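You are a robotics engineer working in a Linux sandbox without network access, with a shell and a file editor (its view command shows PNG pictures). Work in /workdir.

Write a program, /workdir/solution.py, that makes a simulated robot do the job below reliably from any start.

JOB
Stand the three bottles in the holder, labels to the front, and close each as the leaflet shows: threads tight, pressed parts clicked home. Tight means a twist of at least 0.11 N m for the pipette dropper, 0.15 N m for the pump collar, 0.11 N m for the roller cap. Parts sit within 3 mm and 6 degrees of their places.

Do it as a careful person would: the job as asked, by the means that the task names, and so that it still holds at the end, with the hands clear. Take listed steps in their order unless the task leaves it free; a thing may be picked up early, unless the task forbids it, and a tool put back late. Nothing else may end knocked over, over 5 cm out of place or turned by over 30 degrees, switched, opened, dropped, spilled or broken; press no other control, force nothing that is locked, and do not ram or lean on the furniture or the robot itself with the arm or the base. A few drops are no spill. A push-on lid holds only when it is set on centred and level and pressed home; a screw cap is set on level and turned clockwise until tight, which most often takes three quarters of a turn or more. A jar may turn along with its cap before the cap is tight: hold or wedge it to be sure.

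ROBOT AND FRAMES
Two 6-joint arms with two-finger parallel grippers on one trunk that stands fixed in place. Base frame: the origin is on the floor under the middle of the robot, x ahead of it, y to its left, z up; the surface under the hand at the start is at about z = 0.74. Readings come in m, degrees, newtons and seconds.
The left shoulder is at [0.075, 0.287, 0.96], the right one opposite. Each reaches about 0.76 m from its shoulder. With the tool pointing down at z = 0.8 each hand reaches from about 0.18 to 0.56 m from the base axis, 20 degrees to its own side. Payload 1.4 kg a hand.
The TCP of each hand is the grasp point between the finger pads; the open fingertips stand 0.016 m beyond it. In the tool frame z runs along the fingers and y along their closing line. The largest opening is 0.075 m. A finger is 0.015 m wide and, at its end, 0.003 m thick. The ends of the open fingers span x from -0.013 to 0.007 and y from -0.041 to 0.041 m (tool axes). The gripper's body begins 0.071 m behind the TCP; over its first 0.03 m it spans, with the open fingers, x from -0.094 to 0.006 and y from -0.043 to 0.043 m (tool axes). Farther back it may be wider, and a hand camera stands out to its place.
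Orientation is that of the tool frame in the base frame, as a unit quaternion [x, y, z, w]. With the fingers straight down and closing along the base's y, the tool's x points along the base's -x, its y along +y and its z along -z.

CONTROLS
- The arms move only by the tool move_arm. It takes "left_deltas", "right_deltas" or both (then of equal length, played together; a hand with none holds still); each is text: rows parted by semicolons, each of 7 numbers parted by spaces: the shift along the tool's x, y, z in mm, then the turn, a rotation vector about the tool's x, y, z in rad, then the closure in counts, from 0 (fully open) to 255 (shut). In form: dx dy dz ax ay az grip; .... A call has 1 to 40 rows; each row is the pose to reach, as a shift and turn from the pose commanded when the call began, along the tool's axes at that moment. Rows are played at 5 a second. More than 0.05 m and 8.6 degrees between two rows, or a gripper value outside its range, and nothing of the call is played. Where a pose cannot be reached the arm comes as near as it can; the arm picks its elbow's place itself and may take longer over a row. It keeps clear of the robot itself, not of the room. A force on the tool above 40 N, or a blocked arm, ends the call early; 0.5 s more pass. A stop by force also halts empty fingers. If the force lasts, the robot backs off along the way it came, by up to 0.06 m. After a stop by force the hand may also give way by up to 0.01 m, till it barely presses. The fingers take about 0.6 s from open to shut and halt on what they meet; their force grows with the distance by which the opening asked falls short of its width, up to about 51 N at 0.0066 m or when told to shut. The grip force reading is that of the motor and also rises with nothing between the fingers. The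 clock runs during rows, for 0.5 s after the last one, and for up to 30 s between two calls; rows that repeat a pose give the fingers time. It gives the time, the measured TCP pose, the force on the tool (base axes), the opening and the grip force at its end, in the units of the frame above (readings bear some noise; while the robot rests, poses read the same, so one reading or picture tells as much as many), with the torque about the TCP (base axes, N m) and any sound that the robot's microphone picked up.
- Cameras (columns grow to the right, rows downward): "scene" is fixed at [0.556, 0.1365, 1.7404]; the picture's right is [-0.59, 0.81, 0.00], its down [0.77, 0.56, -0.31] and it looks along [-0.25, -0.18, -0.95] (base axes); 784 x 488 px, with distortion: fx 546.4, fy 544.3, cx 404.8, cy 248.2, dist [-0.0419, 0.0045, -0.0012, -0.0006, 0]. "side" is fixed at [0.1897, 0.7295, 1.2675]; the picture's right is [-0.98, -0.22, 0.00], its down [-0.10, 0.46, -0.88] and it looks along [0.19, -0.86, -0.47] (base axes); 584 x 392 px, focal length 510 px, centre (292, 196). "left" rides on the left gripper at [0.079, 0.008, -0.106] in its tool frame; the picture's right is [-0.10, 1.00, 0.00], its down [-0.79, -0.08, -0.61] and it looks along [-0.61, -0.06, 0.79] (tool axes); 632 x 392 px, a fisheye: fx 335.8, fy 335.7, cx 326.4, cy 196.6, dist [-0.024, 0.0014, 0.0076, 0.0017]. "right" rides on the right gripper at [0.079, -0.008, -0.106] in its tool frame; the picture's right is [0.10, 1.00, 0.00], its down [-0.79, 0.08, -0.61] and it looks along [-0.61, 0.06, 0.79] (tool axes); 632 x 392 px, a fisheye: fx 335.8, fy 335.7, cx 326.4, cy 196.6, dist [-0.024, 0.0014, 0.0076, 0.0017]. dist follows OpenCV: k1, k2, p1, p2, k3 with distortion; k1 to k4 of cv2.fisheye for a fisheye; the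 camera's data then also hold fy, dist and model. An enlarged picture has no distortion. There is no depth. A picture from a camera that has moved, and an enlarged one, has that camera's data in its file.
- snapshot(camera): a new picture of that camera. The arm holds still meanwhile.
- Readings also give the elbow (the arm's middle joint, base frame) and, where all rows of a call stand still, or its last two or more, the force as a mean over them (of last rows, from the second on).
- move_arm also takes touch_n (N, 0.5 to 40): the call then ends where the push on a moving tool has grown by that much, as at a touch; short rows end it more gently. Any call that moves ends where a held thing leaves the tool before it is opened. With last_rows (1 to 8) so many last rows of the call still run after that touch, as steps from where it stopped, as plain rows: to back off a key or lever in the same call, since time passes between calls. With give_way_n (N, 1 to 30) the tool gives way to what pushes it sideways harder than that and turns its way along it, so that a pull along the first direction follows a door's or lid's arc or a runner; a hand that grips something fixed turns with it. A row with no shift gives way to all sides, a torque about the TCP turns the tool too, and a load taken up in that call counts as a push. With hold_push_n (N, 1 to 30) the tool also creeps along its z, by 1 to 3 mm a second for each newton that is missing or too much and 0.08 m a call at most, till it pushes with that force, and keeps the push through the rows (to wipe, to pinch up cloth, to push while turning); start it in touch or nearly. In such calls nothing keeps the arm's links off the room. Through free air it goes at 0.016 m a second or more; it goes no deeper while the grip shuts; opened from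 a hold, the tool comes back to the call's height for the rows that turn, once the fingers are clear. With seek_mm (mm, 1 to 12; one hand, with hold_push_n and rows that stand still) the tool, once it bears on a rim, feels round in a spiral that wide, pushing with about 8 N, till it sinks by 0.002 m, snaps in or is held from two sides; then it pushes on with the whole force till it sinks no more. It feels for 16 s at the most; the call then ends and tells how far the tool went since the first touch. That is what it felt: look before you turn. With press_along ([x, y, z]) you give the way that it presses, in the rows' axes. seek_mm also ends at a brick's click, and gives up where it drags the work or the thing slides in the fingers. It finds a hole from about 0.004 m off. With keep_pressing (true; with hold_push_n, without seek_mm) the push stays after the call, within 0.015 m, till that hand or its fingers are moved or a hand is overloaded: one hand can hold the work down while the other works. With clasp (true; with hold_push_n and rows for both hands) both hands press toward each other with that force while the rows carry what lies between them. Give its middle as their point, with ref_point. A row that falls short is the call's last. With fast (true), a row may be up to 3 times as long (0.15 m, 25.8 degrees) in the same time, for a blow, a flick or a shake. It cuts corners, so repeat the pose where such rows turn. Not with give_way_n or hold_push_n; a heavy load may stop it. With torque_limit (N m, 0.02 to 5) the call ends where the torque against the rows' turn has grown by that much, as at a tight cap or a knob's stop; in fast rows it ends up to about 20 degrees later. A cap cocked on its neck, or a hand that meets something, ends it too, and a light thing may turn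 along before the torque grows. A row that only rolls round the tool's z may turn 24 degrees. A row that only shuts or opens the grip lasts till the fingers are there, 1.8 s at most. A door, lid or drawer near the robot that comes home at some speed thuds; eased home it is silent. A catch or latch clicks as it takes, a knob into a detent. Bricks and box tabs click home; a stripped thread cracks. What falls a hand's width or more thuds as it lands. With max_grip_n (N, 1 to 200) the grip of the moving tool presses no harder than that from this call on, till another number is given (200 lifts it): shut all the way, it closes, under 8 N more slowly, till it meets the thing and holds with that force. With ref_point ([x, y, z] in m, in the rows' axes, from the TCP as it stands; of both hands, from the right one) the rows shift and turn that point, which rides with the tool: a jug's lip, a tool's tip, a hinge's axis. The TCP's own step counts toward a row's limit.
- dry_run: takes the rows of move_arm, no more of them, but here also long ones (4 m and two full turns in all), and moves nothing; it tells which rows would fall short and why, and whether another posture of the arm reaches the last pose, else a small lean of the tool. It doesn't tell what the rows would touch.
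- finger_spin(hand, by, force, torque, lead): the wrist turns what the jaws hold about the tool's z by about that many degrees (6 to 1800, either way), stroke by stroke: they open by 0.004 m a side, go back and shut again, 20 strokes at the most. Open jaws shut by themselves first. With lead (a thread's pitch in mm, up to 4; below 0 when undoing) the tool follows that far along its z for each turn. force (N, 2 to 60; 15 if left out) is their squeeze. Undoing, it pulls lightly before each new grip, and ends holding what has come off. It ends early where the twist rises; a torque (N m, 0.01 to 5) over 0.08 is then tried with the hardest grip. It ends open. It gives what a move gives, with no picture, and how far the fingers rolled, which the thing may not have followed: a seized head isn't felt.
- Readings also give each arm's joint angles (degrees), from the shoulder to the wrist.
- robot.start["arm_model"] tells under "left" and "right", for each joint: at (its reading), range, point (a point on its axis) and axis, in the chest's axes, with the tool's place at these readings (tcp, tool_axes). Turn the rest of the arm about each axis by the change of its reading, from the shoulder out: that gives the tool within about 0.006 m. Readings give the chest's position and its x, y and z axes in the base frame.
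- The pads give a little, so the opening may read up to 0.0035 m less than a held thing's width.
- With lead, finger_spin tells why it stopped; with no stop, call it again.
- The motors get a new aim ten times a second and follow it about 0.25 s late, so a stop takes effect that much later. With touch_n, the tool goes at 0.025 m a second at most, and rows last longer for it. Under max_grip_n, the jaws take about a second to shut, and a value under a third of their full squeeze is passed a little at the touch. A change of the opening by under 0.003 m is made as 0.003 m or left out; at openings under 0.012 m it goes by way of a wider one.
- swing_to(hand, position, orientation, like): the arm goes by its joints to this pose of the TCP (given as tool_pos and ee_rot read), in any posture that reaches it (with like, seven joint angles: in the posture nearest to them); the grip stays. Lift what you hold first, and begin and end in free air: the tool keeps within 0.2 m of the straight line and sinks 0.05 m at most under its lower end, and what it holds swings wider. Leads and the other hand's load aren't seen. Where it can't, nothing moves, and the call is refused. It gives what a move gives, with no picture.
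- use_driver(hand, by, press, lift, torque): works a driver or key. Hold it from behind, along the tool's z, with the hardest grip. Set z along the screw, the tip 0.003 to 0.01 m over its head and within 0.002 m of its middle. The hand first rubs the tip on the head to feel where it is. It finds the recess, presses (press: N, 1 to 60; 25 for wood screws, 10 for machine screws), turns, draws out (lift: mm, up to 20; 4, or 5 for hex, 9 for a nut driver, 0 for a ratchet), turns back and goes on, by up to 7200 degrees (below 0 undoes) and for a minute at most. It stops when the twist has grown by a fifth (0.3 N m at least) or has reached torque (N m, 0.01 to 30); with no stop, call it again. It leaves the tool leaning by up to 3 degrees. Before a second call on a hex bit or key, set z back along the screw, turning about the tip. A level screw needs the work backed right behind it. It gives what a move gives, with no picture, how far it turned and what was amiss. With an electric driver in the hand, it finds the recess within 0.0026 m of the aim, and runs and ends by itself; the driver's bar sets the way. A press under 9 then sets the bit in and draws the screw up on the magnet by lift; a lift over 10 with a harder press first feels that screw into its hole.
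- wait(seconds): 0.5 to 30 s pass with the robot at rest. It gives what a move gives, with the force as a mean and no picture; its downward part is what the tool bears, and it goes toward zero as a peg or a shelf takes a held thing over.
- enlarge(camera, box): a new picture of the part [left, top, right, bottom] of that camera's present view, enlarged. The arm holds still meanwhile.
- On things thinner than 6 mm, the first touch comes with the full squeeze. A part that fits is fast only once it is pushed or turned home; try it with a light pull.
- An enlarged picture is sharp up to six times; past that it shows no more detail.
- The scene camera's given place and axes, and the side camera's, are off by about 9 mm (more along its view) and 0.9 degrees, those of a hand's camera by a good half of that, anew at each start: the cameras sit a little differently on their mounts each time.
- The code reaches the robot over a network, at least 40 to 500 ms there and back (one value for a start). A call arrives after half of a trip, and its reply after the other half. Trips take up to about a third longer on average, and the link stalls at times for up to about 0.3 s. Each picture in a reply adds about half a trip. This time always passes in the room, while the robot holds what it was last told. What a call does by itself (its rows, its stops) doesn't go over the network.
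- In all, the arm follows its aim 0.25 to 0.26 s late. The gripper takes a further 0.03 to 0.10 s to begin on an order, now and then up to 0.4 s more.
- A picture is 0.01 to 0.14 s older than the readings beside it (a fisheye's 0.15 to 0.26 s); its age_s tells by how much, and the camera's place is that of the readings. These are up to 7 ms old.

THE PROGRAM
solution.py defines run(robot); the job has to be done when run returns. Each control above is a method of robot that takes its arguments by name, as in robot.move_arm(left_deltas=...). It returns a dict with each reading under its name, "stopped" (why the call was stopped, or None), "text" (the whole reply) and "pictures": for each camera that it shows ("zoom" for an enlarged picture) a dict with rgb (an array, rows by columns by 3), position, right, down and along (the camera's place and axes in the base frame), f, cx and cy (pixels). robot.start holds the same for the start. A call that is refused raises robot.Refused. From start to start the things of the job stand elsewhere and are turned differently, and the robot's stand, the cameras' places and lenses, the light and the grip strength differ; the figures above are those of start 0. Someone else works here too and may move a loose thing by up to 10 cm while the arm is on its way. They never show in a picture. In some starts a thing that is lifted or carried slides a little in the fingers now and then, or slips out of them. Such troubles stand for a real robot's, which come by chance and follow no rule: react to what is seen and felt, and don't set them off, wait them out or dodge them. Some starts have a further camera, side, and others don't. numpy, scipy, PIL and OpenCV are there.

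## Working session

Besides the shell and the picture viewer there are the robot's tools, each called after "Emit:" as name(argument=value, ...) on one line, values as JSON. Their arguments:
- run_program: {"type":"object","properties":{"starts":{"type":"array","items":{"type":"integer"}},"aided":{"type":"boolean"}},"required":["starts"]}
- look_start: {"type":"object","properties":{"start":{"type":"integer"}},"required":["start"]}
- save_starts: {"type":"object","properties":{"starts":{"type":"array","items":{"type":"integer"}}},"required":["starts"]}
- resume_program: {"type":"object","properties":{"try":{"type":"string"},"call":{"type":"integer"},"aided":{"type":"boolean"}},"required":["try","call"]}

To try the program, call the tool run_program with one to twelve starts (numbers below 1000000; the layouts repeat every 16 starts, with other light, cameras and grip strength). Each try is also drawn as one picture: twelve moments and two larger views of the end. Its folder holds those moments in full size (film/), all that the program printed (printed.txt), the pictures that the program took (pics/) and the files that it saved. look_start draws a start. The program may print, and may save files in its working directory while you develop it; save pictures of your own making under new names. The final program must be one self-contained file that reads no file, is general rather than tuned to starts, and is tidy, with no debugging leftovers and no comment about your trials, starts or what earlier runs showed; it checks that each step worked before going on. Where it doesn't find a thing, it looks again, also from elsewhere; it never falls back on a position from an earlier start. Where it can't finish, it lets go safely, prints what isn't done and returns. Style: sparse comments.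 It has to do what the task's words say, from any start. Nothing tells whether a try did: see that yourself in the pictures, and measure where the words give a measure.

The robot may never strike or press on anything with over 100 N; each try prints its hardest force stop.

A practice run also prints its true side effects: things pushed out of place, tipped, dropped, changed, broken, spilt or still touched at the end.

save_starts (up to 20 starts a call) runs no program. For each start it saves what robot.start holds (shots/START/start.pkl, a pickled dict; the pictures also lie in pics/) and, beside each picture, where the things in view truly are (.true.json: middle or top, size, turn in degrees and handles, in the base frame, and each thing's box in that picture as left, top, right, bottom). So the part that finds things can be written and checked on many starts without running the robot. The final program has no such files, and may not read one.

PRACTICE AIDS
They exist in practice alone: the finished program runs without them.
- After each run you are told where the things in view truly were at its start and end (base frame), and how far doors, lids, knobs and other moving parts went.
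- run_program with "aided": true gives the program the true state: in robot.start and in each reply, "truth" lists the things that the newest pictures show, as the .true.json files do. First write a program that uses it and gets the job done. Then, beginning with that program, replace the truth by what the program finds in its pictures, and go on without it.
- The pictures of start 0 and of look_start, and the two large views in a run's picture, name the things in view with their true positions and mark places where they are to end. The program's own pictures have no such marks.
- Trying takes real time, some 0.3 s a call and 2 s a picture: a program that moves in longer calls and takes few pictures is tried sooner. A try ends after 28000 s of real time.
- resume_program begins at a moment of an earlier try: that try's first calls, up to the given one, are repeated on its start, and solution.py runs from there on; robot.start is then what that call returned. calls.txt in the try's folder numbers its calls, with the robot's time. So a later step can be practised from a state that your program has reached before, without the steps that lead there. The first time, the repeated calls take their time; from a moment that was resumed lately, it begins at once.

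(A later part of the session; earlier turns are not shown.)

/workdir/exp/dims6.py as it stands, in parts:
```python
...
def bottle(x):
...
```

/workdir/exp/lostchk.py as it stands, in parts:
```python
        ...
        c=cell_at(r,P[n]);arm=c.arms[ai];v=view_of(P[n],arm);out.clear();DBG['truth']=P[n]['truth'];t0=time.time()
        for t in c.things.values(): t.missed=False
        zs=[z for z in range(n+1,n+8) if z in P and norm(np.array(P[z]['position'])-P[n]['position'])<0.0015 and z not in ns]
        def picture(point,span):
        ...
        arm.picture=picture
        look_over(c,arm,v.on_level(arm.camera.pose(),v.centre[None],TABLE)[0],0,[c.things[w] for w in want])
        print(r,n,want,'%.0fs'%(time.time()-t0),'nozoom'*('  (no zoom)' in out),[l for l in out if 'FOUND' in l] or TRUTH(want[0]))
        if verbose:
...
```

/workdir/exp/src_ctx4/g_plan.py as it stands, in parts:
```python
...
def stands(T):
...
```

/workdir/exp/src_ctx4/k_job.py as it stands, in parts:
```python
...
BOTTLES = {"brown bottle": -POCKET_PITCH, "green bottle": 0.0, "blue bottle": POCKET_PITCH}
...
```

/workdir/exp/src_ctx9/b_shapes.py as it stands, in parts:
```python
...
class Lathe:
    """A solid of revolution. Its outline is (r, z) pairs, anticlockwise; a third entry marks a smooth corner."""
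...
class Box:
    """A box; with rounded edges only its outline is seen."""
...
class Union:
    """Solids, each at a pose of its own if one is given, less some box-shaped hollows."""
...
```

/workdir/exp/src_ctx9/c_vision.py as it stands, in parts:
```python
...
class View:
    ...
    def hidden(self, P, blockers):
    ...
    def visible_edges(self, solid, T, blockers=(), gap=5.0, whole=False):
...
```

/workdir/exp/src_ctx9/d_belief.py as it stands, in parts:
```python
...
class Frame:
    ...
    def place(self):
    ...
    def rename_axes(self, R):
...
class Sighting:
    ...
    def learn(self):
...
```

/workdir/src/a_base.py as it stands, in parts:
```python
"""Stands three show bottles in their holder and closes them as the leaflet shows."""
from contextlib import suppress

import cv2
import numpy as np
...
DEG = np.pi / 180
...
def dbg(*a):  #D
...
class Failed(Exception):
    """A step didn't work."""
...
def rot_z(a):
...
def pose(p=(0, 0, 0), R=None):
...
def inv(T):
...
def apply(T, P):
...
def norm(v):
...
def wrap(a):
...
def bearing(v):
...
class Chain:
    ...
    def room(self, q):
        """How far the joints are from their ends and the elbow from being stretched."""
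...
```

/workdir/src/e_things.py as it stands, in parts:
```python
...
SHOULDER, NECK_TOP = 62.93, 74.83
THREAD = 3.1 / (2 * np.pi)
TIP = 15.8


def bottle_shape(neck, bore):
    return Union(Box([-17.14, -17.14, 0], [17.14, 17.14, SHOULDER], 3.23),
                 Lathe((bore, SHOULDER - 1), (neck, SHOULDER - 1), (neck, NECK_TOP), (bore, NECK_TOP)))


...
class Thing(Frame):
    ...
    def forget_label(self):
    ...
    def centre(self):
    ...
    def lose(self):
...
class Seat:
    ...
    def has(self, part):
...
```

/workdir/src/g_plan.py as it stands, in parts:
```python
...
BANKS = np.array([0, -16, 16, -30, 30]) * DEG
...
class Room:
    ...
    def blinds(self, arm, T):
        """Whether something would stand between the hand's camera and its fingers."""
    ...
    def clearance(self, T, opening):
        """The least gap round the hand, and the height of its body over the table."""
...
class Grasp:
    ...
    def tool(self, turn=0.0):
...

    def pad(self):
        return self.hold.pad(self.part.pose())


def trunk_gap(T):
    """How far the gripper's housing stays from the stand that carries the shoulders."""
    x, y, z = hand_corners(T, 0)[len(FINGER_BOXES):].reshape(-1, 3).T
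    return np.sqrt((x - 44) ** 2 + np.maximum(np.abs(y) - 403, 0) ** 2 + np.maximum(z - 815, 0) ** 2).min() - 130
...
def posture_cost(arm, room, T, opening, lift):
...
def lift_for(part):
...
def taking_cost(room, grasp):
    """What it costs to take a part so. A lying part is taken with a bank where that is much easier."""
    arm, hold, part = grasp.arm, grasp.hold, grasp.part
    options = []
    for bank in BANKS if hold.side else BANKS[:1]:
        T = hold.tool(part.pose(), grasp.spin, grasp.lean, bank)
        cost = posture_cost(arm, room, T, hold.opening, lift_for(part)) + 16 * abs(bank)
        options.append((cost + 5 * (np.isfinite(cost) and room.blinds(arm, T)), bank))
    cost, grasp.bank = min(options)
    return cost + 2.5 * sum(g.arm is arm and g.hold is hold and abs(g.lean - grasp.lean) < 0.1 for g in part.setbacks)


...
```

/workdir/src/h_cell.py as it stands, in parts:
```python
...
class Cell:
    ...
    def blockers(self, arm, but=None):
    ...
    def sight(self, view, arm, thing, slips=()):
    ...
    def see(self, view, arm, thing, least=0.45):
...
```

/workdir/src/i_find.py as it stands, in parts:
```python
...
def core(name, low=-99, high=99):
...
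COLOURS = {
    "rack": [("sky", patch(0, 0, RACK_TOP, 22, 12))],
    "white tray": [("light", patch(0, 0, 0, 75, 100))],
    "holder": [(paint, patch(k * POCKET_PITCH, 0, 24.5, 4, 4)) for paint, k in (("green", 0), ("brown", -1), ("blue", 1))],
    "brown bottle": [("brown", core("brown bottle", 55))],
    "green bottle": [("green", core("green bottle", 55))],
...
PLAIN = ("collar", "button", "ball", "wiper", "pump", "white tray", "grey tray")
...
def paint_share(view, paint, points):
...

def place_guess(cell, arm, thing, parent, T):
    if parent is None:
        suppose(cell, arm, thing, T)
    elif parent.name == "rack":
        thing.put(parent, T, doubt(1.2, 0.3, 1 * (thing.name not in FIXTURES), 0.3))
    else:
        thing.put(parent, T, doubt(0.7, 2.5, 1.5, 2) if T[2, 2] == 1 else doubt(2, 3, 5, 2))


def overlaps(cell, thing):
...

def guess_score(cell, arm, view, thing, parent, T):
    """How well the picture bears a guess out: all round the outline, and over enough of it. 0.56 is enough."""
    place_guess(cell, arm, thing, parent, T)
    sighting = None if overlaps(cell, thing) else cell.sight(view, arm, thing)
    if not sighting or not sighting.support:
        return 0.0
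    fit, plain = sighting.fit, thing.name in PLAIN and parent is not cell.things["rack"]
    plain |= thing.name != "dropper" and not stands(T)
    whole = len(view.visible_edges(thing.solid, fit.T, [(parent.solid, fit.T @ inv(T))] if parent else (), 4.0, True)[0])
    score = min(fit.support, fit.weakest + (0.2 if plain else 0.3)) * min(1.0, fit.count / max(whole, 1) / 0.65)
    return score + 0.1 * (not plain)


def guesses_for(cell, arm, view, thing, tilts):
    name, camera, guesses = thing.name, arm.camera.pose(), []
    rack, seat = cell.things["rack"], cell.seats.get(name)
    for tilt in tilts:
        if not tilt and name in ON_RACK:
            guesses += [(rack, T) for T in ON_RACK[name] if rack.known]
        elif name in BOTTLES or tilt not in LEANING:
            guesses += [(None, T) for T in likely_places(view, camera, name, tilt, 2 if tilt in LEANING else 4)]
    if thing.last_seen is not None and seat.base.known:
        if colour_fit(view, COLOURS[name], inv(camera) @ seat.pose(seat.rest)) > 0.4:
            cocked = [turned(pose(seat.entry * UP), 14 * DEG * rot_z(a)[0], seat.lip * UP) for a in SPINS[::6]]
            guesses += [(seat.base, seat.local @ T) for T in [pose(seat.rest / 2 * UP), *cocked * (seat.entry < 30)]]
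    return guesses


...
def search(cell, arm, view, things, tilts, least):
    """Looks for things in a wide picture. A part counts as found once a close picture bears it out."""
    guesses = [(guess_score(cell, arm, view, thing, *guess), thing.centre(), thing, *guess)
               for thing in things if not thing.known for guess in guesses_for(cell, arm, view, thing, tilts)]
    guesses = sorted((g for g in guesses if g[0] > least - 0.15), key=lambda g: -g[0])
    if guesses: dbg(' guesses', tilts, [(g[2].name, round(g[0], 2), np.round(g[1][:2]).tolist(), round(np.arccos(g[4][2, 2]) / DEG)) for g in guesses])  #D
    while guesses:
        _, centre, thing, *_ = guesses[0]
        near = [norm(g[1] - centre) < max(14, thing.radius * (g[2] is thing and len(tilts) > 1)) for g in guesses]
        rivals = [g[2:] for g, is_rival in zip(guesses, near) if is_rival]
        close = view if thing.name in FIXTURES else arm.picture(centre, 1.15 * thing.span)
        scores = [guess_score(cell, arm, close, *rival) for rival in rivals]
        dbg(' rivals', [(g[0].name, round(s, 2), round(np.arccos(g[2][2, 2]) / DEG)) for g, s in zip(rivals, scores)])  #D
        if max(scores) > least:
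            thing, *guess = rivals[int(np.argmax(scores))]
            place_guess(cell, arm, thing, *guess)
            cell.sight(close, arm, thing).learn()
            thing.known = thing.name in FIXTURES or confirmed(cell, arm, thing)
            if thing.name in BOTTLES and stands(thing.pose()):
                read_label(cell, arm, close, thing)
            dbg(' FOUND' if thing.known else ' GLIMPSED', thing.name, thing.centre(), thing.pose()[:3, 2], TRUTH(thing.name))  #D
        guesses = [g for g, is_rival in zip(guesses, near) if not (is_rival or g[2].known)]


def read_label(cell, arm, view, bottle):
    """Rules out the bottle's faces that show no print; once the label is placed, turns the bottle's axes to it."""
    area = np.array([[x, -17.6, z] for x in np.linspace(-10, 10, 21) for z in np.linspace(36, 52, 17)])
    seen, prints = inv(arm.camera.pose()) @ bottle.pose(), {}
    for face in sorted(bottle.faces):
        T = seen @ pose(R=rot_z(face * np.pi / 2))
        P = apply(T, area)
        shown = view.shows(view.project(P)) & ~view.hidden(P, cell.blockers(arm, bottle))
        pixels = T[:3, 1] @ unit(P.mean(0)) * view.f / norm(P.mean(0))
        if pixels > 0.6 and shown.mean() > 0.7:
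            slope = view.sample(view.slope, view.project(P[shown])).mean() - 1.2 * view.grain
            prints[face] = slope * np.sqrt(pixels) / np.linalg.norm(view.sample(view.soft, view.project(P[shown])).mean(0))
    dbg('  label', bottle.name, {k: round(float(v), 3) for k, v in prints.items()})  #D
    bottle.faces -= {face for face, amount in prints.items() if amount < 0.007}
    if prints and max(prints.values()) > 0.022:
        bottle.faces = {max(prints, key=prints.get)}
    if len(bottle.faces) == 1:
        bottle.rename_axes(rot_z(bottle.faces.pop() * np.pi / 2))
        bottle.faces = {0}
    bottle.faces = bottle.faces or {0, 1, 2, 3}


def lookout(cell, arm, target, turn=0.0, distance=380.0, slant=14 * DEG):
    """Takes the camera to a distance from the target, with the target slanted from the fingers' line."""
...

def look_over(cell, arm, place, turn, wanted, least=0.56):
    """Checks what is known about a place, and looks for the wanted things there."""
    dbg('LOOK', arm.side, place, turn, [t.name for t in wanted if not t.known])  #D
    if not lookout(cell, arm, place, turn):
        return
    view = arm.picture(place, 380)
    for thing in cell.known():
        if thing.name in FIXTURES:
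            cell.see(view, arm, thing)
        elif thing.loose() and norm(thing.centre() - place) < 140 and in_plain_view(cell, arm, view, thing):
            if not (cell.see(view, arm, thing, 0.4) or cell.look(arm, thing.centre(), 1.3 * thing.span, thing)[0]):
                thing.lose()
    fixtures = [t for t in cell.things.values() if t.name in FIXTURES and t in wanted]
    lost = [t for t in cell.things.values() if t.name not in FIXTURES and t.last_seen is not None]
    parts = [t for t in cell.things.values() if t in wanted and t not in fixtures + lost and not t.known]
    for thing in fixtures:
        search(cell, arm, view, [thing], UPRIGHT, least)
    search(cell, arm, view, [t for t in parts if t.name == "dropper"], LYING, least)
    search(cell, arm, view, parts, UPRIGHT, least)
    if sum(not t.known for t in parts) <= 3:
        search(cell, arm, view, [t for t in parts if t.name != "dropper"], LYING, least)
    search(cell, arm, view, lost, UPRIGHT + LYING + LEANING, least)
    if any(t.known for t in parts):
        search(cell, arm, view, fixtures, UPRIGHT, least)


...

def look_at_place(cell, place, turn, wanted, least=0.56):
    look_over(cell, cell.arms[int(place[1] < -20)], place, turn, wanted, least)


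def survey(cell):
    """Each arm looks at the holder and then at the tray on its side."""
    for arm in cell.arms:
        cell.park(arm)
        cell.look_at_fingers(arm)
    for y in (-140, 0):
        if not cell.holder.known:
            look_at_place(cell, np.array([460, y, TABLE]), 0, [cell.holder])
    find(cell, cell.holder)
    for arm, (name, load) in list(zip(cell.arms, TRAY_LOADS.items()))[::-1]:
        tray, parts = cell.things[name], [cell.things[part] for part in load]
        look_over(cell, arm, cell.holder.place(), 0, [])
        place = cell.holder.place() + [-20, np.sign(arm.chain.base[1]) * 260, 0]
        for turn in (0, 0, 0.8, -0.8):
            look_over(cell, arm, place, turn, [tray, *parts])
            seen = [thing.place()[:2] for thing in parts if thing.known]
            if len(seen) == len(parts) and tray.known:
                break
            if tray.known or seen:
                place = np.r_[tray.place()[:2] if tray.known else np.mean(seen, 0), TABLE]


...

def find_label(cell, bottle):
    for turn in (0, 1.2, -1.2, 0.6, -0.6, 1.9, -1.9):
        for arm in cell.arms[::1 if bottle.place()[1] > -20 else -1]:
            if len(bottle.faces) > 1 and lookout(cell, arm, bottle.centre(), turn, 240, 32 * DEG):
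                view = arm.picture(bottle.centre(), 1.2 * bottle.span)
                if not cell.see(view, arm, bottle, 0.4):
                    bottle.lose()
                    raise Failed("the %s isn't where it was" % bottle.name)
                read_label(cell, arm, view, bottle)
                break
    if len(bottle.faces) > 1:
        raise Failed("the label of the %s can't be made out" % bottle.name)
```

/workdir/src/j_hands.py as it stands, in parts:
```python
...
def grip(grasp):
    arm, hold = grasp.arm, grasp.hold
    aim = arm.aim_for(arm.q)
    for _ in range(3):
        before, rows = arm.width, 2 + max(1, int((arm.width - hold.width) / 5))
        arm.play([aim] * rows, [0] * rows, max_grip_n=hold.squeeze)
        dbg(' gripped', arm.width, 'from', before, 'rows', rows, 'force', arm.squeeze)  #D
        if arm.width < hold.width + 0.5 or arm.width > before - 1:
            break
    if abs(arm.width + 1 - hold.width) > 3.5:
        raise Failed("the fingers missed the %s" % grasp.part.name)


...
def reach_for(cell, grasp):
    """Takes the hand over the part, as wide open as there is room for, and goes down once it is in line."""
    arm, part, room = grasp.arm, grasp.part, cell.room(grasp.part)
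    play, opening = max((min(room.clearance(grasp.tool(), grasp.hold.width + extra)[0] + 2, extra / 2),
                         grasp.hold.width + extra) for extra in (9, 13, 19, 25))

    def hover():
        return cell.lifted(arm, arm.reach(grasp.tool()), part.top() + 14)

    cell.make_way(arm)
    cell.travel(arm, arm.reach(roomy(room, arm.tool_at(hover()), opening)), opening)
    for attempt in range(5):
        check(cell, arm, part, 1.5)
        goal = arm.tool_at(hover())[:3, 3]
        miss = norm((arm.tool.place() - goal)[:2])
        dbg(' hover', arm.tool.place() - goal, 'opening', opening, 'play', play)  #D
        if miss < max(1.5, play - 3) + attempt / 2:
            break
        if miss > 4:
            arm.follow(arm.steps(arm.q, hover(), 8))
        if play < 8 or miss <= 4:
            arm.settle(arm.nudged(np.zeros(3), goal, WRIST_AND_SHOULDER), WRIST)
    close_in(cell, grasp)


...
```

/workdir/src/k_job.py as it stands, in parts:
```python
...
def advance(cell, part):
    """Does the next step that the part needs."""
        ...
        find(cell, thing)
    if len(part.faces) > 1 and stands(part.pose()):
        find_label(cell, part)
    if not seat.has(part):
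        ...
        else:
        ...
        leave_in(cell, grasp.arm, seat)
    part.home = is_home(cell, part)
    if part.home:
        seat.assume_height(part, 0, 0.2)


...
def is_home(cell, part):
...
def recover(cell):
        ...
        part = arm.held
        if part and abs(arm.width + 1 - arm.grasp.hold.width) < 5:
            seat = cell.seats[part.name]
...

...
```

View /workdir/v/a.jpg

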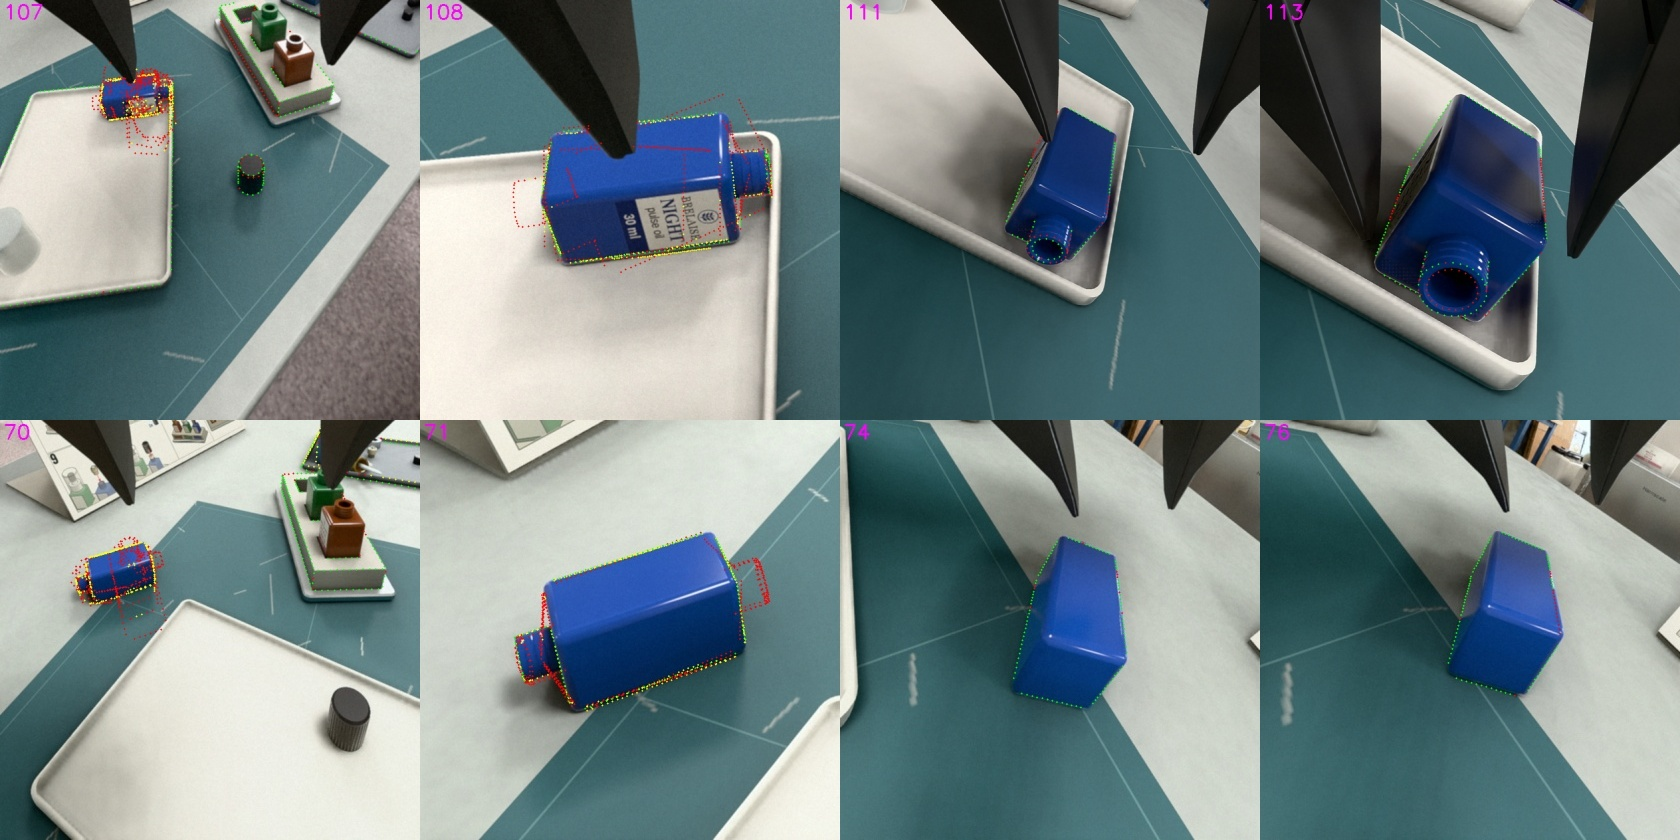

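```bash
cd /workdir && cat > /tmp/e.py <<'E'
import sys; sys.path.insert(0,'/workdir')
from tools.ed import *
F='src/i_find.py'
sub(F,'''def place_guess(cell, arm, thing, parent, T):
''','''def place_guess(cell, arm, thing, parent, T):
    thing.forget_label()
''')
cut(F,'def guess_score','def guesses_for','''def test_guess(cell, arm, view, thing, parent, T):
    """How well the picture bears a guess out, all round the outline and over enough of it, and the sighting."""
    place_guess(cell, arm, thing, parent, T)
    sighting = None if overlaps(cell, thing) else cell.sight(view, arm, thing)
    if not sighting or not sighting.support:
        return 0.0, None
    fit, plain = sighting.fit, thing.name in PLAIN and parent is not cell.things["rack"]
    plain |= thing.name != "dropper" and not stands(T)
    whole = len(view.visible_edges(thing.solid, fit.T, [(parent.solid, fit.T @ inv(T))] if parent else (), 4.0, True)[0])
    score = min(fit.support, fit.weakest + (0.2 if plain else 0.3)) * min(1.0, fit.count / max(whole, 1) / 0.65)
    return score + 0.1 * (not plain), sighting


''')
sub(F,'(guess_score(cell, arm, view, thing, *guess), thing.centre()','(test_guess(cell, arm, view, thing, *guess)[0], thing.centre()')
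sub(F,'scores = [guess_score(cell, arm, close, *rival) for rival in rivals]','scores, sightings = zip(*[test_guess(cell, arm, close, *rival) for rival in rivals])')
sub(F,'''            thing, *guess = rivals[int(np.argmax(scores))]
            place_guess(cell, arm, thing, *guess)
            cell.sight(close, arm, thing).learn()
''','''            thing, *guess = rivals[np.argmax(scores)]
            place_guess(cell, arm, thing, *guess)
            sightings[np.argmax(scores)].learn()
''')
sub(F,"if thing.name in BOTTLES and stands(thing.pose()):","if thing.known and thing.name in BOTTLES and stands(thing.pose()):")
sub(F,'''    bottle.faces -= {face for face, amount in prints.items() if amount < 0.007}
    if prints and max(prints.values()) > 0.022:
        bottle.faces = {max(prints, key=prints.get)}
    if len(bottle.faces) == 1:
        bottle.rename_axes(rot_z(bottle.faces.pop() * np.pi / 2))
        bottle.faces = {0}
    bottle.faces = bottle.faces or {0, 1, 2, 3}
''','''    faces = bottle.faces - {face for face, amount in prints.items() if amount < 0.007} or {0, 1, 2, 3}
    if prints and max(prints.values()) > 0.022:
        faces = {max(prints, key=prints.get)}
    bottle.rename_axes(rot_z(min(faces) * np.pi / 2))
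    bottle.faces = {face - min(faces) for face in faces}
''')
sub(F,'''"""Rules out the bottle's faces that show no print; once the label is placed, turns the bottle's axes to it."""''','''"""Rules out the bottle's faces that show no print, and turns its axes so that its front is one of the others."""''')
sub(F,'''    if not lookout(cell, arm, place, turn):
        return
    view = arm.picture(place, 380)
''','''    view = arm.picture(place, 380)
''')
sub(F,'def look_over(cell, arm, place, turn, wanted, least=0.56):','def look_over(cell, arm, place, wanted, least):')
sub(F,"dbg('LOOK', arm.side, place, turn, [t.name","dbg('LOOK', arm.side, place, [t.name")
cut(F,'def look_at_place','def survey','''def look_at_place(cell, place, turn, wanted, least=0.56, arms=None):
    for arm in arms or cell.arms[::1 if place[1] > -20 else -1]:
        if lookout(cell, arm, place, turn):
            return look_over(cell, arm, place, wanted, least)


''')
sub(F,'look_over(cell, arm, cell.holder.place(), 0, [])','look_at_place(cell, cell.holder.place(), 0, [], arms=[arm])')
sub(F,'look_over(cell, arm, place, turn, [tray, *parts])','look_at_place(cell, place, turn, [tray, *parts], arms=[arm])')
cut(F,'def find_label',None,'''def find_label(cell, bottle):
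    """Looks at the faces that may bear the label, from the handiest sides first, until one is left."""
    tried = []
    while len(bottle.faces) > 1:
        views = []
        for face, arm, aside in product(bottle.faces, cell.arms, (0, 0.6, -0.6, 1.0, -1.0)):
            heading = bearing(bottle.pose()[:3, 1]) + face * np.pi / 2 + aside
            turn = wrap(heading - bearing(bottle.place() - arm.chain.base))
            if all(arm is not other or abs(turn - before) > 0.3 for other, before in tried):
                views.append((abs(turn) + abs(aside) + (face > 0) + norm(bottle.place() - arm.chain.base) / 200, arm, turn))
        if not views:
            return
        tried.append(min(views, key=lambda view: view[0])[1:])
        arm, turn = tried[-1]
        if lookout(cell, arm, bottle.centre(), turn, 240, 32 * DEG):
            view = arm.picture(bottle.centre(), 1.2 * bottle.span)
            if not cell.see(view, arm, bottle, 0.4):
                bottle.lose()
                raise Failed("the %s isn't where it was" % bottle.name)
            read_label(cell, arm, view, bottle)
''')
sub('src/a_base.py','from contextlib import suppress\n','from contextlib import suppress\nfrom itertools import product\n')
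G='src/g_plan.py'
sub(G,'''    def pad(self):
        return self.hold.pad(self.part.pose())
''','''    def pad(self):
        return self.hold.pad(self.part.pose())

    def width(self):
        """A square bottle is wider when it is taken with a bank."""
        return self.hold.width + 22 * abs(self.bank) * (self.part.name in BOTTLES)
''')
sub(G,'''    for bank in BANKS if hold.side else BANKS[:1]:
        T = hold.tool(part.pose(), grasp.spin, grasp.lean, bank)
        cost = posture_cost(arm, room, T, hold.opening, lift_for(part)) + 16 * abs(bank)
        options.append((cost + 5 * (np.isfinite(cost) and room.blinds(arm, T)), bank))
''','''    for bank in BANKS if hold.side else BANKS[:1]:
        grasp.bank = bank
        cost = posture_cost(arm, room, grasp.tool(), grasp.width() + 13, lift_for(part)) + 16 * abs(bank)
        options.append((cost + 5 * (np.isfinite(cost) and room.blinds(arm, grasp.tool())), bank))
''')
H='src/j_hands.py'
sub(H,'''room.clearance(grasp.tool(), grasp.hold.width + extra)[0] + 2, extra / 2),
                         grasp.hold.width + extra)''','''room.clearance(grasp.tool(), grasp.width() + extra)[0] + 2, extra / 2),
                         grasp.width() + extra)''')
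sub(H,"if abs(arm.width + 1 - hold.width) > 3.5:","if not hold.width - 4.5 < arm.width < grasp.width() + 2.5:")
K='src/k_job.py'
sub(K,'''    if len(part.faces) > 1 and stands(part.pose()):
''','''    if stands(part.pose()):
''')
sub(K,'''    part.home = is_home(cell, part)
''','''    if part.name in BOTTLES and seat.has(part):
        if len(part.faces) == 1:
            part.forget_label()
        find_label(cell, part)
    part.home = is_home(cell, part)
''')
sub(K,"if part and abs(arm.width + 1 - arm.grasp.hold.width) < 5:","if part and arm.grasp.hold.width - 6 < arm.width < arm.grasp.width() + 4:")
sub('exp/lostchk.py',"TABLE)[0],0,[c.things[w] for w in want])","TABLE)[0],[c.things[w] for w in want],0.56)")
sub('exp/lostchk.py',"if 'FOUND' in l]","if 'FOUND' in l or 'GLIMP' in l]")
E
python3 /tmp/e.py; grep -n "guess_score\|look_over(" src/*.py | cut -c1-120; python3 exp/lostchk.py 34.15:68,70 | cut -c1-250; python3 exp/lostpics.py 34.15
```

```text
src/i_find.py:258:def look_over(cell, arm, place, wanted, least):
src/i_find.py:290:            return look_over(cell, arm, place, wanted, least)
34.15 68 ['blue bottle'] 14s  [' FOUND blue bottle [700.   183.07 756.33] [ 0.67  0.74 -0.01] <blue b [697 196 740 774] y139 t90>']
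34.15 70 ['blue bottle'] 14s  [' GLIMPSED blue bottle [697.67 176.95 755.33] [-0.67 -0.75  0.01] <blue b [697 196 740 774] y139 t90>']
34.15 [(25, ['br']), (28, ['br']), (47, ['gr']), (64, ['bl']), (66, ['bl']), (68, ['bl']), (70, ['bl'])]
```

```bash
cd /workdir && cat > /tmp/e.py <<'E'
import sys; sys.path.insert(0,'/workdir')
from tools.ed import *
F='src/i_find.py'
sub('src/e_things.py','''def bottle_shape(neck, bore):
    return Union(Box([-17.14, -17.14, 0], [17.14, 17.14, SHOULDER], 3.23),
                 Lathe((bore, SHOULDER - 1), (neck, SHOULDER - 1), (neck, NECK_TOP), (bore, NECK_TOP)))
''','''def bottle_shape(neck, bore):
    return Union(BOTTLE_BODY, Lathe((bore, SHOULDER - 1), (neck, SHOULDER - 1), (neck, NECK_TOP), (bore, NECK_TOP)))
''')
sub('src/e_things.py','TIP = 15.8\n','TIP = 15.8\nBOTTLE_BODY = Box([-17.14, -17.14, 0], [17.14, 17.14, SHOULDER], 3.23)\n')
sub(F,'''def test_guess(''','''def lacks_neck(cell, arm, view, bottle, T):
    """A bottle's outline hardly tells its ends apart, but the colour where the neck should be does."""
    P = apply(T, core(bottle.name, SHOULDER + 3))
    P = P[~view.hidden(P, [(BOTTLE_BODY, T), *cell.blockers(arm, bottle)])]
    return len(P) > 10 and paint_share(view, COLOURS[bottle.name][0][0], P) < 0.35


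def test_guess(''')
sub(F,'''    return score + 0.1 * (not plain), sighting
''','''    if thing.name in BOTTLES and lacks_neck(cell, arm, view, thing, fit.T):
        score -= 0.2
    return score + 0.1 * (not plain), sighting
''')
sub('exp/lostchk.py',"t.missed=False","t.missed=False;t.glimpses=[]")
E
python3 /tmp/e.py; (python3 exp/lostchk.py 33.2:27,43,47,49,64,68,71 33.8:25,28,29,48 > /tmp/a.txt 2>&1 &) ; python3 exp/lostchk.py 34.15 34.3:22,23,24,25,26,27,28,29,30,31,32 34.4:98,99,100,101,102,103,104,105,106,107 | sed 's/ bottle//g; s/  */ /g' | cut -c1-170; sleep 45; cat /tmp/a.txt | sed 's/ bottle//g; s/  */ /g' | cut -c1-230
```

```text
34.15 25 ['brown'] 31s [' GLIMPSED brown [600.67 225.12 779.05] [-0.01 0. 1. ] <brown [588 237 744 818] y-96 t0>']
34.15 28 ['brown'] 8s [' GLIMPSED brown [594.58 221.44 779.11] [ 0. -0. 1.] <brown [588 237 744 818] y-96 t0>']
34.15 47 ['green'] 6s [' FOUND green [545.11 318.11 779.98] [-0.01 0. 1. ] <green [528 329 744 818] y-96 t0>']
34.15 64 ['blue'] 12s <blue b [697 196 740 774] y139 t90>
34.15 66 ['blue'] 10s [' GLIMPSED blue [702.26 172.63 753.77] [0.7 0.72 0.01] <blue b [697 196 740 774] y139 t90>']
34.15 68 ['blue'] 11s [' GLIMPSED blue [700.02 183.07 756.34] [ 0.67 0.74 -0.01] <blue b [697 196 740 774] y139 t90>']
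34.15 70 ['blue'] 15s [' GLIMPSED blue [704.87 187.18 755.83] [0.65 0.76 0. ] <blue b [697 196 740 774] y139 t90>']
34.3 24 ['brown'] 20s [' GLIMPSED brown [560.15 65.27 759.14] [-0.99 0.14 -0.02] <brown [548 69 744 778] y-97 t90>']
34.3 26 ['brown'] 10s nozoom [' GLIMPSED brown [558.48 65.97 760.11] [-0.99 0.15 -0. ] <brown [548 69 744 778] y-97 t90>']
34.3 28 ['brown'] 10s [' GLIMPSED brown [555.27 71.18 763.57] [-0.99 0.15 0.02] <brown [548 69 744 778] y-97 t90>']
34.4 99 ['blue'] 31s [' GLIMPSED blue [599.56 -5.29 755.92] [-0.56 -0.83 -0.02] <blue b [593 9 744 778] y101 t90>']
34.4 102 ['blue'] 46s [' GLIMPSED blue [593.99 -4.46 758.91] [-0.65 -0.75 0.11] <blue b [593 9 744 778] y101 t90>']
34.4 105 ['blue'] 13s <blue b [593 9 744 778] y101 t90>
34.4 107 ['blue'] 10s [' GLIMPSED blue [599.59 -14.93 759.22] [-0.59 -0.8 0.02] <blue b [593 9 744 778] y101 t90>']
33.2 27 ['brown'] 19s [' FOUND brown [552.95 34.13 781.36] [-0.01 0.01 1. ] <brown [545 38 744 818] y-96 t0>']
33.2 43 ['green'] 41s [' GLIMPSED green [537.15 73.43 759.89] [ 0.9 -0.12 -0.41] <green [525 82 744 778] y-96 t90>']
33.2 47 ['green'] 11s [' GLIMPSED green [529.94 77.1 755.79] [ 0.99 -0.12 -0.01] <green [525 82 744 778] y-96 t90>']
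33.2 49 ['green'] 23s [' GLIMPSED green [526.08 86.29 760.24] [ 1. -0.08 -0. ] <green [525 82 744 778] y-96 t90>']
33.2 64 ['green'] 27s nozoom [' GLIMPSED green [477.58 76.8 773.34] [-0.05 -0.75 -0.66] <green [475 79 738 812] y176 t129>', ' GLIMPSED blue [471.95 122.25 759.37] [-1. 0.09 -0.02] <blue b [467 126 744 778] y-94 t90>']
33.2 68 ['green'] 21s [' GLIMPSED green [475.51 73.73 772.35] [-0.09 -0.76 -0.64] <green [475 79 738 812] y176 t129>']
33.2 71 ['green'] 36s [' GLIMPSED green [478.43 81.04 775.62] [-0.03 -0.72 -0.69] <green [475 79 738 812] y176 t129>']
33.8 25 ['brown'] 32s [' GLIMPSED brown [554.16 173.11 763.13] [ 0.95 -0.16 -0.25] <brown [550 170 737 789] y-100 t104>']
33.8 28 ['brown'] 6s nozoom [' GLIMPSED brown [552.72 172.75 762.65] [ 0.95 -0.15 -0.28] <brown [550 170 737 789] y-100 t104>']
33.8 29 ['brown'] 25s [' GLIMPSED brown [552.17 175.45 763.97] [ 0.96 -0.15 -0.25] <brown [550 170 737 789] y-100 t104>']
33.8 48 ['brown'] 30s nozoom [' GLIMPSED brown [553.96 172.6 767.3 ] [ 0.95 -0.16 -0.25] <brown [550 170 737 789] y-100 t104>']
```

```bash
cd /workdir && python3 tools/mk.py exp/m3.py && cp -r src exp/src_ctx10
```

```text
(no output)
```

Emit:
run_program(starts=[33,34,20,23,24,31], aided=true)

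```text
start 33: the program ran to its end; ended at 982 s after 505 calls; force stops 0; side effects: none; picture: runs/035_start33/film.png
truly, at the start (base frame, m): capping holder middle [0.476, -0.091, 0.758], turned 113.0 degrees; dropper show bottle middle [0.489, 0.099, 0.781], turned -116.0 degrees; spray show bottle middle [0.463, 0.206, 0.781], turned -116.0 degrees; roller show bottle middle [0.53, 0.173, 0.781], turned -116.0 degrees; spray pump middle [0.492, -0.356, 0.789], turned -90.0 degrees; neck wiper middle [0.425, -0.27, 0.75], turned -90.0 degrees; pipette dropper middle [0.39, -0.47, 0.752], turned 108.0 degrees; pump collar middle [0.425, -0.37, 0.751], turned -90.0 degrees; spray button middle [0.352, -0.32, 0.751], turned -90.0 degrees; spray cover middle [0.403, 0.235, 0.767], turned -116.0 degrees; roller ball middle [0.425, -0.32, 0.755], turned -90.0 degrees; roller cap middle [0.386, 0.15, 0.759], turned -116.0 degrees; closure tray middle [0.42, -0.32, 0.774], turned -90.0 degrees; face cloth middle [0.596, 0.416, 0.758], its own corners [[0.694, 0.504, 0.756], [0.505, 0.505, 0.747], [0.496, 0.353, 0.747], [0.694, 0.326, 0.751]], 39% lying open; face cloth tray middle [0.595, 0.415, 0.76], turned -90.0 degrees; show bottle tray middle [0.449, 0.166, 0.745], turned -116.0 degrees
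truly, at the end (base frame, m): capping holder middle [0.476, -0.091, 0.758], turned 113.0 degrees; dropper show bottle middle [0.497, -0.151, 0.791], turned 110.0 degrees; spray show bottle middle [0.472, -0.092, 0.791], turned 113.0 degrees; roller show bottle middle [0.448, -0.033, 0.791], turned 110.0 degrees; spray pump middle [0.472, -0.092, 0.809], turned -78.0 degrees; neck wiper middle [0.497, -0.151, 0.827], turned -80.0 degrees; pipette dropper middle [0.497, -0.151, 0.815], turned 28.0 degrees; pump collar middle [0.472, -0.092, 0.827], turned 24.0 degrees; spray button middle [0.472, -0.092, 0.85], turned -55.0 degrees; spray cover middle [0.472, -0.092, 0.84], turned -144.0 degrees; roller ball middle [0.448, -0.033, 0.831], turned -61.0 degrees; roller cap middle [0.448, -0.033, 0.832], turned -137.0 degrees
not home [] t=982

start 34: the program ran to its end; ended at 1035 s after 507 calls; force stops 0; side effects: none; picture: runs/035_start34/film.png
truly, at the start (base frame, m): capping holder middle [0.391, -0.19, 0.758], turned -172.0 degrees; dropper show bottle middle [0.533, 0.057, 0.781], turned -86.0 degrees; spray show bottle middle [0.457, 0.136, 0.781], turned -86.0 degrees; roller show bottle middle [0.532, 0.141, 0.781], turned -86.0 degrees; spray pump middle [0.483, -0.41, 0.789], turned -92.0 degrees; neck wiper middle [0.419, -0.322, 0.75], turned -92.0 degrees; pipette dropper middle [0.32, -0.43, 0.757], turned 35.0 degrees; pump collar middle [0.416, -0.422, 0.751], turned -92.0 degrees; spray button middle [0.344, -0.37, 0.751], turned -92.0 degrees; spray cover middle [0.391, 0.131, 0.767], turned -86.0 degrees; roller ball middle [0.417, -0.372, 0.755], turned -92.0 degrees; roller cap middle [0.418, 0.049, 0.759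], turned -86.0 degrees; closure tray middle [0.412, -0.372, 0.774], turned -92.0 degrees; face cloth middle [0.596, 0.366, 0.758], its own corners [[0.694, 0.454, 0.756], [0.505, 0.455, 0.747], [0.496, 0.303, 0.747], [0.694, 0.276, 0.751]], 39% lying open; face cloth tray middle [0.595, 0.365, 0.76], turned -90.0 degrees; show bottle tray middle [0.465, 0.094, 0.745], turned -86.0 degrees
truly, at the end (base frame, m): capping holder middle [0.391, -0.19, 0.758], turned -172.0 degrees; dropper show bottle middle [0.455, -0.186, 0.791], turned -175.0 degrees; spray show bottle middle [0.391, -0.195, 0.791], turned -172.0 degrees; roller show bottle middle [0.328, -0.203, 0.791], turned -174.0 degrees; spray pump middle [0.391, -0.195, 0.809], turned -63.0 degrees; neck wiper middle [0.455, -0.186, 0.827], turned -75.0 degrees; pipette dropper middle [0.455, -0.186, 0.815], turned 100.0 degrees; pump collar middle [0.391, -0.195, 0.827], turned -83.0 degrees; spray button middle [0.391, -0.195, 0.85], turned -55.0 degrees; spray cover middle [0.391, -0.195, 0.84], turned -119.0 degrees; roller ball middle [0.328, -0.203, 0.831], turned -66.0 degrees; roller cap middle [0.328, -0.203, 0.832], turned -112.0 degrees
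not home [] t=1035

start 20: the program ran to its end; ended at 1326 s after 673 calls; force stops 0; side effects: none; picture: runs/035_start20/film.png
truly, at the start (base frame, m): capping holder middle [0.544, -0.163, 0.758], turned -22.0 degrees; dropper show bottle middle [0.587, 0.021, 0.781], turned -126.0 degrees; spray show bottle middle [0.579, 0.13, 0.781], turned -126.0 degrees; roller show bottle middle [0.64, 0.086, 0.781], turned -126.0 degrees; spray pump middle [0.602, -0.401, 0.789], turned -85.0 degrees; neck wiper middle [0.528, -0.322, 0.75], turned -85.0 degrees; pipette dropper middle [0.487, -0.451, 0.757], turned 82.0 degrees; pump collar middle [0.537, -0.421, 0.751], turned -85.0 degrees; spray button middle [0.46, -0.378, 0.751], turned -85.0 degrees; spray cover middle [0.525, 0.169, 0.767], turned -126.0 degrees; roller ball middle [0.532, -0.371, 0.755], turned -85.0 degrees; roller cap middle [0.494, 0.088, 0.759], turned -126.0 degrees; closure tray middle [0.527, -0.372, 0.774], turned -85.0 degrees
truly, at the end (base frame, m): capping holder middle [0.544, -0.163, 0.758], turned -22.0 degrees; dropper show bottle middle [0.486, -0.135, 0.791], turned -24.0 degrees; spray show bottle middle [0.545, -0.159, 0.791], turned -22.0 degrees; roller show bottle middle [0.605, -0.184, 0.791], turned -24.0 degrees; spray pump middle [0.545, -0.159, 0.809], turned -94.0 degrees; neck wiper middle [0.486, -0.135, 0.827], turned -60.0 degrees; pipette dropper middle [0.486, -0.135, 0.815], turned -3.0 degrees; pump collar middle [0.545, -0.159, 0.827], turned -15.0 degrees; spray button middle [0.545, -0.159, 0.85], turned -58.0 degrees; spray cover middle [0.545, -0.159, 0.84], turned -149.0 degrees; roller ball middle [0.605,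 -0.184, 0.831], turned -71.0 degrees; roller cap middle [0.605, -0.184, 0.832], turned -150.0 degrees
[325] the collar isn't where it should be
[525] the cover doesn't go in
not home [] t=1326

start 23: the program ran to its end; ended at 2484 s after 964 calls; force stops 0; side effects: none; picture: runs/035_start23/film.png
truly, at the start (base frame, m): capping holder middle [0.461, -0.114, 0.758], turned -36.0 degrees; dropper show bottle middle [0.533, 0.044, 0.781], turned -92.0 degrees; spray show bottle middle [0.466, 0.13, 0.781], turned -92.0 degrees; roller show bottle middle [0.541, 0.127, 0.781], turned -92.0 degrees; spray pump middle [0.485, -0.381, 0.789], turned -91.0 degrees; neck wiper middle [0.42, -0.293, 0.75], turned -91.0 degrees; pipette dropper middle [0.345, -0.366, 0.756], turned 34.0 degrees; pump collar middle [0.418, -0.393, 0.751], turned -91.0 degrees; spray button middle [0.35, -0.34, 0.752], turned -91.0 degrees; spray cover middle [0.399, 0.132, 0.767], turned -92.0 degrees; roller ball middle [0.419, -0.343, 0.755], turned -91.0 degrees; roller cap middle [0.418, 0.047, 0.759], turned -92.0 degrees; show bottle tray middle [0.47, 0.088, 0.745], turned -92.0 degrees; closure tray middle [0.414, -0.343, 0.774], turned -91.0 degrees; face cloth middle [0.596, 0.366, 0.758], its own corners [[0.694, 0.454, 0.756], [0.505, 0.455, 0.747], [0.496, 0.303, 0.747], [0.694, 0.276, 0.751]], 39% lying open; face cloth tray middle [0.595, 0.365, 0.76], turned -90.0 degrees
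truly, at the end (base frame, m): capping holder middle [0.461, -0.114, 0.758], turned -36.0 degrees; dropper show bottle middle [0.411, -0.074, 0.791], turned -38.0 degrees; spray show bottle middle [0.463, -0.111, 0.791], turned -36.0 degrees; roller show bottle middle [0.516, -0.149, 0.791], turned -36.0 degrees; spray pump middle [0.462, -0.112, 0.809], turned -44.0 degrees; neck wiper middle [0.411, -0.074, 0.827], turned -51.0 degrees; pipette dropper middle [0.411, -0.074, 0.815], turned -175.0 degrees; pump collar middle [0.463, -0.111, 0.827], turned -35.0 degrees; spray button middle [0.462, -0.112, 0.85], turned -108.0 degrees; spray cover middle [0.457, -0.113, 0.85], turned -109.0 degrees; roller ball middle [0.419, -0.343, 0.755], turned -91.0 degrees; roller cap middle [0.418, 0.047, 0.759], turned -92.0 degrees; show bottle tray middle [0.47, 0.088, 0.745], turned -92.0 degrees; closure tray middle [0.414, -0.343, 0.774], turned -91.0 degrees; show bottle leaflet middle [0.808, -0.21, 0.873], turned -98.0 degrees
[124] the right arm was stopped: stopped in row 5 (right hand): the held thing left the tool; the commanded pose is now the measured one
[485] the cover can't be lined up over its seat
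[607] the cover doesn't go in
[655] the cover sticks on its way in
[677] the green bottle isn't where it was
[787] the cover doesn't go in
[918] the cover isn't where it should be
[964] the cover isn't where it should be
FAILED work Enough()
not home ['cover', 'ball', 'cap'] t=2484

start 24: the program ran to its end; ended at 1042 s after 497 calls; force stops 0; side effects: none; picture: runs/035_start24/film.png
truly, at the start (base frame, m): capping holder middle [0.392, 0.003, 0.758], turned -97.0 degrees; dropper show bottle middle [0.485, 0.188, 0.781], turned -105.0 degrees; spray show bottle middle [0.438, 0.287, 0.781], turned -105.0 degrees; roller show bottle middle [0.511, 0.268, 0.781], turned -105.0 degrees; spray pump middle [0.481, -0.295, 0.789], turned -91.0 degrees; neck wiper middle [0.415, -0.208, 0.75], turned -91.0 degrees; pipette dropper middle [0.483, -0.184, 0.764], turned 162.0 degrees; pump collar middle [0.414, -0.308, 0.751], turned -91.0 degrees; spray button middle [0.342, -0.257, 0.751], turned -91.0 degrees; spray cover middle [0.373, 0.304, 0.767], turned -105.0 degrees; roller ball middle [0.415, -0.258, 0.755], turned -91.0 degrees; roller cap middle [0.373, 0.217, 0.759], turned -105.0 degrees; show bottle tray middle [0.432, 0.245, 0.745], turned -105.0 degrees; closure tray middle [0.41, -0.258, 0.774], turned -91.0 degrees; face cloth middle [0.596, 0.466, 0.758], its own corners [[0.694, 0.554, 0.756], [0.505, 0.555, 0.747], [0.496, 0.403, 0.747], [0.694, 0.376, 0.751]], 39% lying open; face cloth tray middle [0.595, 0.465, 0.76], turned -90.0 degrees
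truly, at the end (base frame, m): capping holder middle [0.392, 0.003, 0.758], turned -97.0 degrees; dropper show bottle middle [0.403, 0.066, 0.791], turned -99.0 degrees; spray show bottle middle [0.395, 0.003, 0.791], turned -97.0 degrees; roller show bottle middle [0.388, -0.061, 0.791], turned -99.0 degrees; spray pump middle [0.395, 0.004, 0.809], turned -56.0 degrees; neck wiper middle [0.403, 0.066, 0.827], turned -60.0 degrees; pipette dropper middle [0.403, 0.066, 0.815], turned -163.0 degrees; pump collar middle [0.395, 0.003, 0.827], turned -75.0 degrees; spray button middle [0.395, 0.004, 0.85], turned -57.0 degrees; spray cover middle [0.395, 0.003, 0.84], turned -143.0 degrees; roller ball middle [0.388, -0.061, 0.831], turned -49.0 degrees; roller cap middle [0.388, -0.061, 0.832], turned -133.0 degrees
[182] the fingers don't get round the dropper
not home [] t=1042

start 31: the program ran to its end; ended at 1504 s after 670 calls; force stops 0; side effects: none; picture: runs/035_start31/film.png
truly, at the start (base frame, m): capping holder middle [0.513, 0.033, 0.758], turned -66.0 degrees; dropper show bottle middle [0.577, 0.238, 0.781], turned -96.0 degrees; spray show bottle middle [0.515, 0.328, 0.781], turned -96.0 degrees; roller show bottle middle [0.59, 0.321, 0.781], turned -96.0 degrees; spray pump middle [0.538, -0.257, 0.789], turned -90.0 degrees; neck wiper middle [0.476, -0.166, 0.751], turned -71.0 degrees; pipette dropper middle [0.481, -0.142, 0.761], turned 31.0 degrees; pump collar middle [0.471, -0.271, 0.751], turned -90.0 degrees; spray button middle [0.398, -0.22, 0.751], turned -90.0 degrees; spray cover middle [0.448, 0.335, 0.767], turned -96.0 degrees; roller ball middle [0.471, -0.221, 0.755], turned -90.0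 degrees; roller cap middle [0.462, 0.249, 0.759], turned -96.0 degrees; show bottle tray middle [0.516, 0.286, 0.745], turned -96.0 degrees; closure tray middle [0.466, -0.221, 0.774], turned -90.0 degrees; face cloth middle [0.646, 0.516, 0.758], its own corners [[0.744, 0.604, 0.756], [0.555, 0.605, 0.747], [0.546, 0.453, 0.747], [0.744, 0.426, 0.751]], 39% lying open; face cloth tray middle [0.645, 0.515, 0.76], turned -90.0 degrees
truly, at the end (base frame, m): capping holder middle [0.513, 0.033, 0.758], turned -66.0 degrees; dropper show bottle middle [0.491, 0.092, 0.791], turned -66.0 degrees; spray show bottle middle [0.516, 0.034, 0.791], turned -66.0 degrees; roller show bottle middle [0.542, -0.024, 0.791], turned -68.0 degrees; spray pump middle [0.515, 0.034, 0.809], turned -21.0 degrees; neck wiper middle [0.727, 0.313, 0.748], turned -144.0 degrees; pipette dropper middle [0.438, -0.206, 0.757], turned -159.0 degrees; pump collar middle [0.516, 0.034, 0.827], turned -55.0 degrees; spray button middle [0.515, 0.034, 0.85], turned -59.0 degrees; spray cover middle [0.516, 0.034, 0.84], turned -127.0 degrees; roller ball middle [0.542, -0.024, 0.831], turned -81.0 degrees; roller cap middle [0.542, -0.024, 0.832], turned -126.0 degrees
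[169] the fingers missed the dropper
[184] the fingers missed the dropper
[230] the wiper isn't where it should be
[330] the fingers missed the wiper
[336] the wiper isn't where it should be
[369] no arm can take the wiper to its place
[402] no arm can take the wiper to its place
not home ['wiper', 'dropper'] t=1504
```

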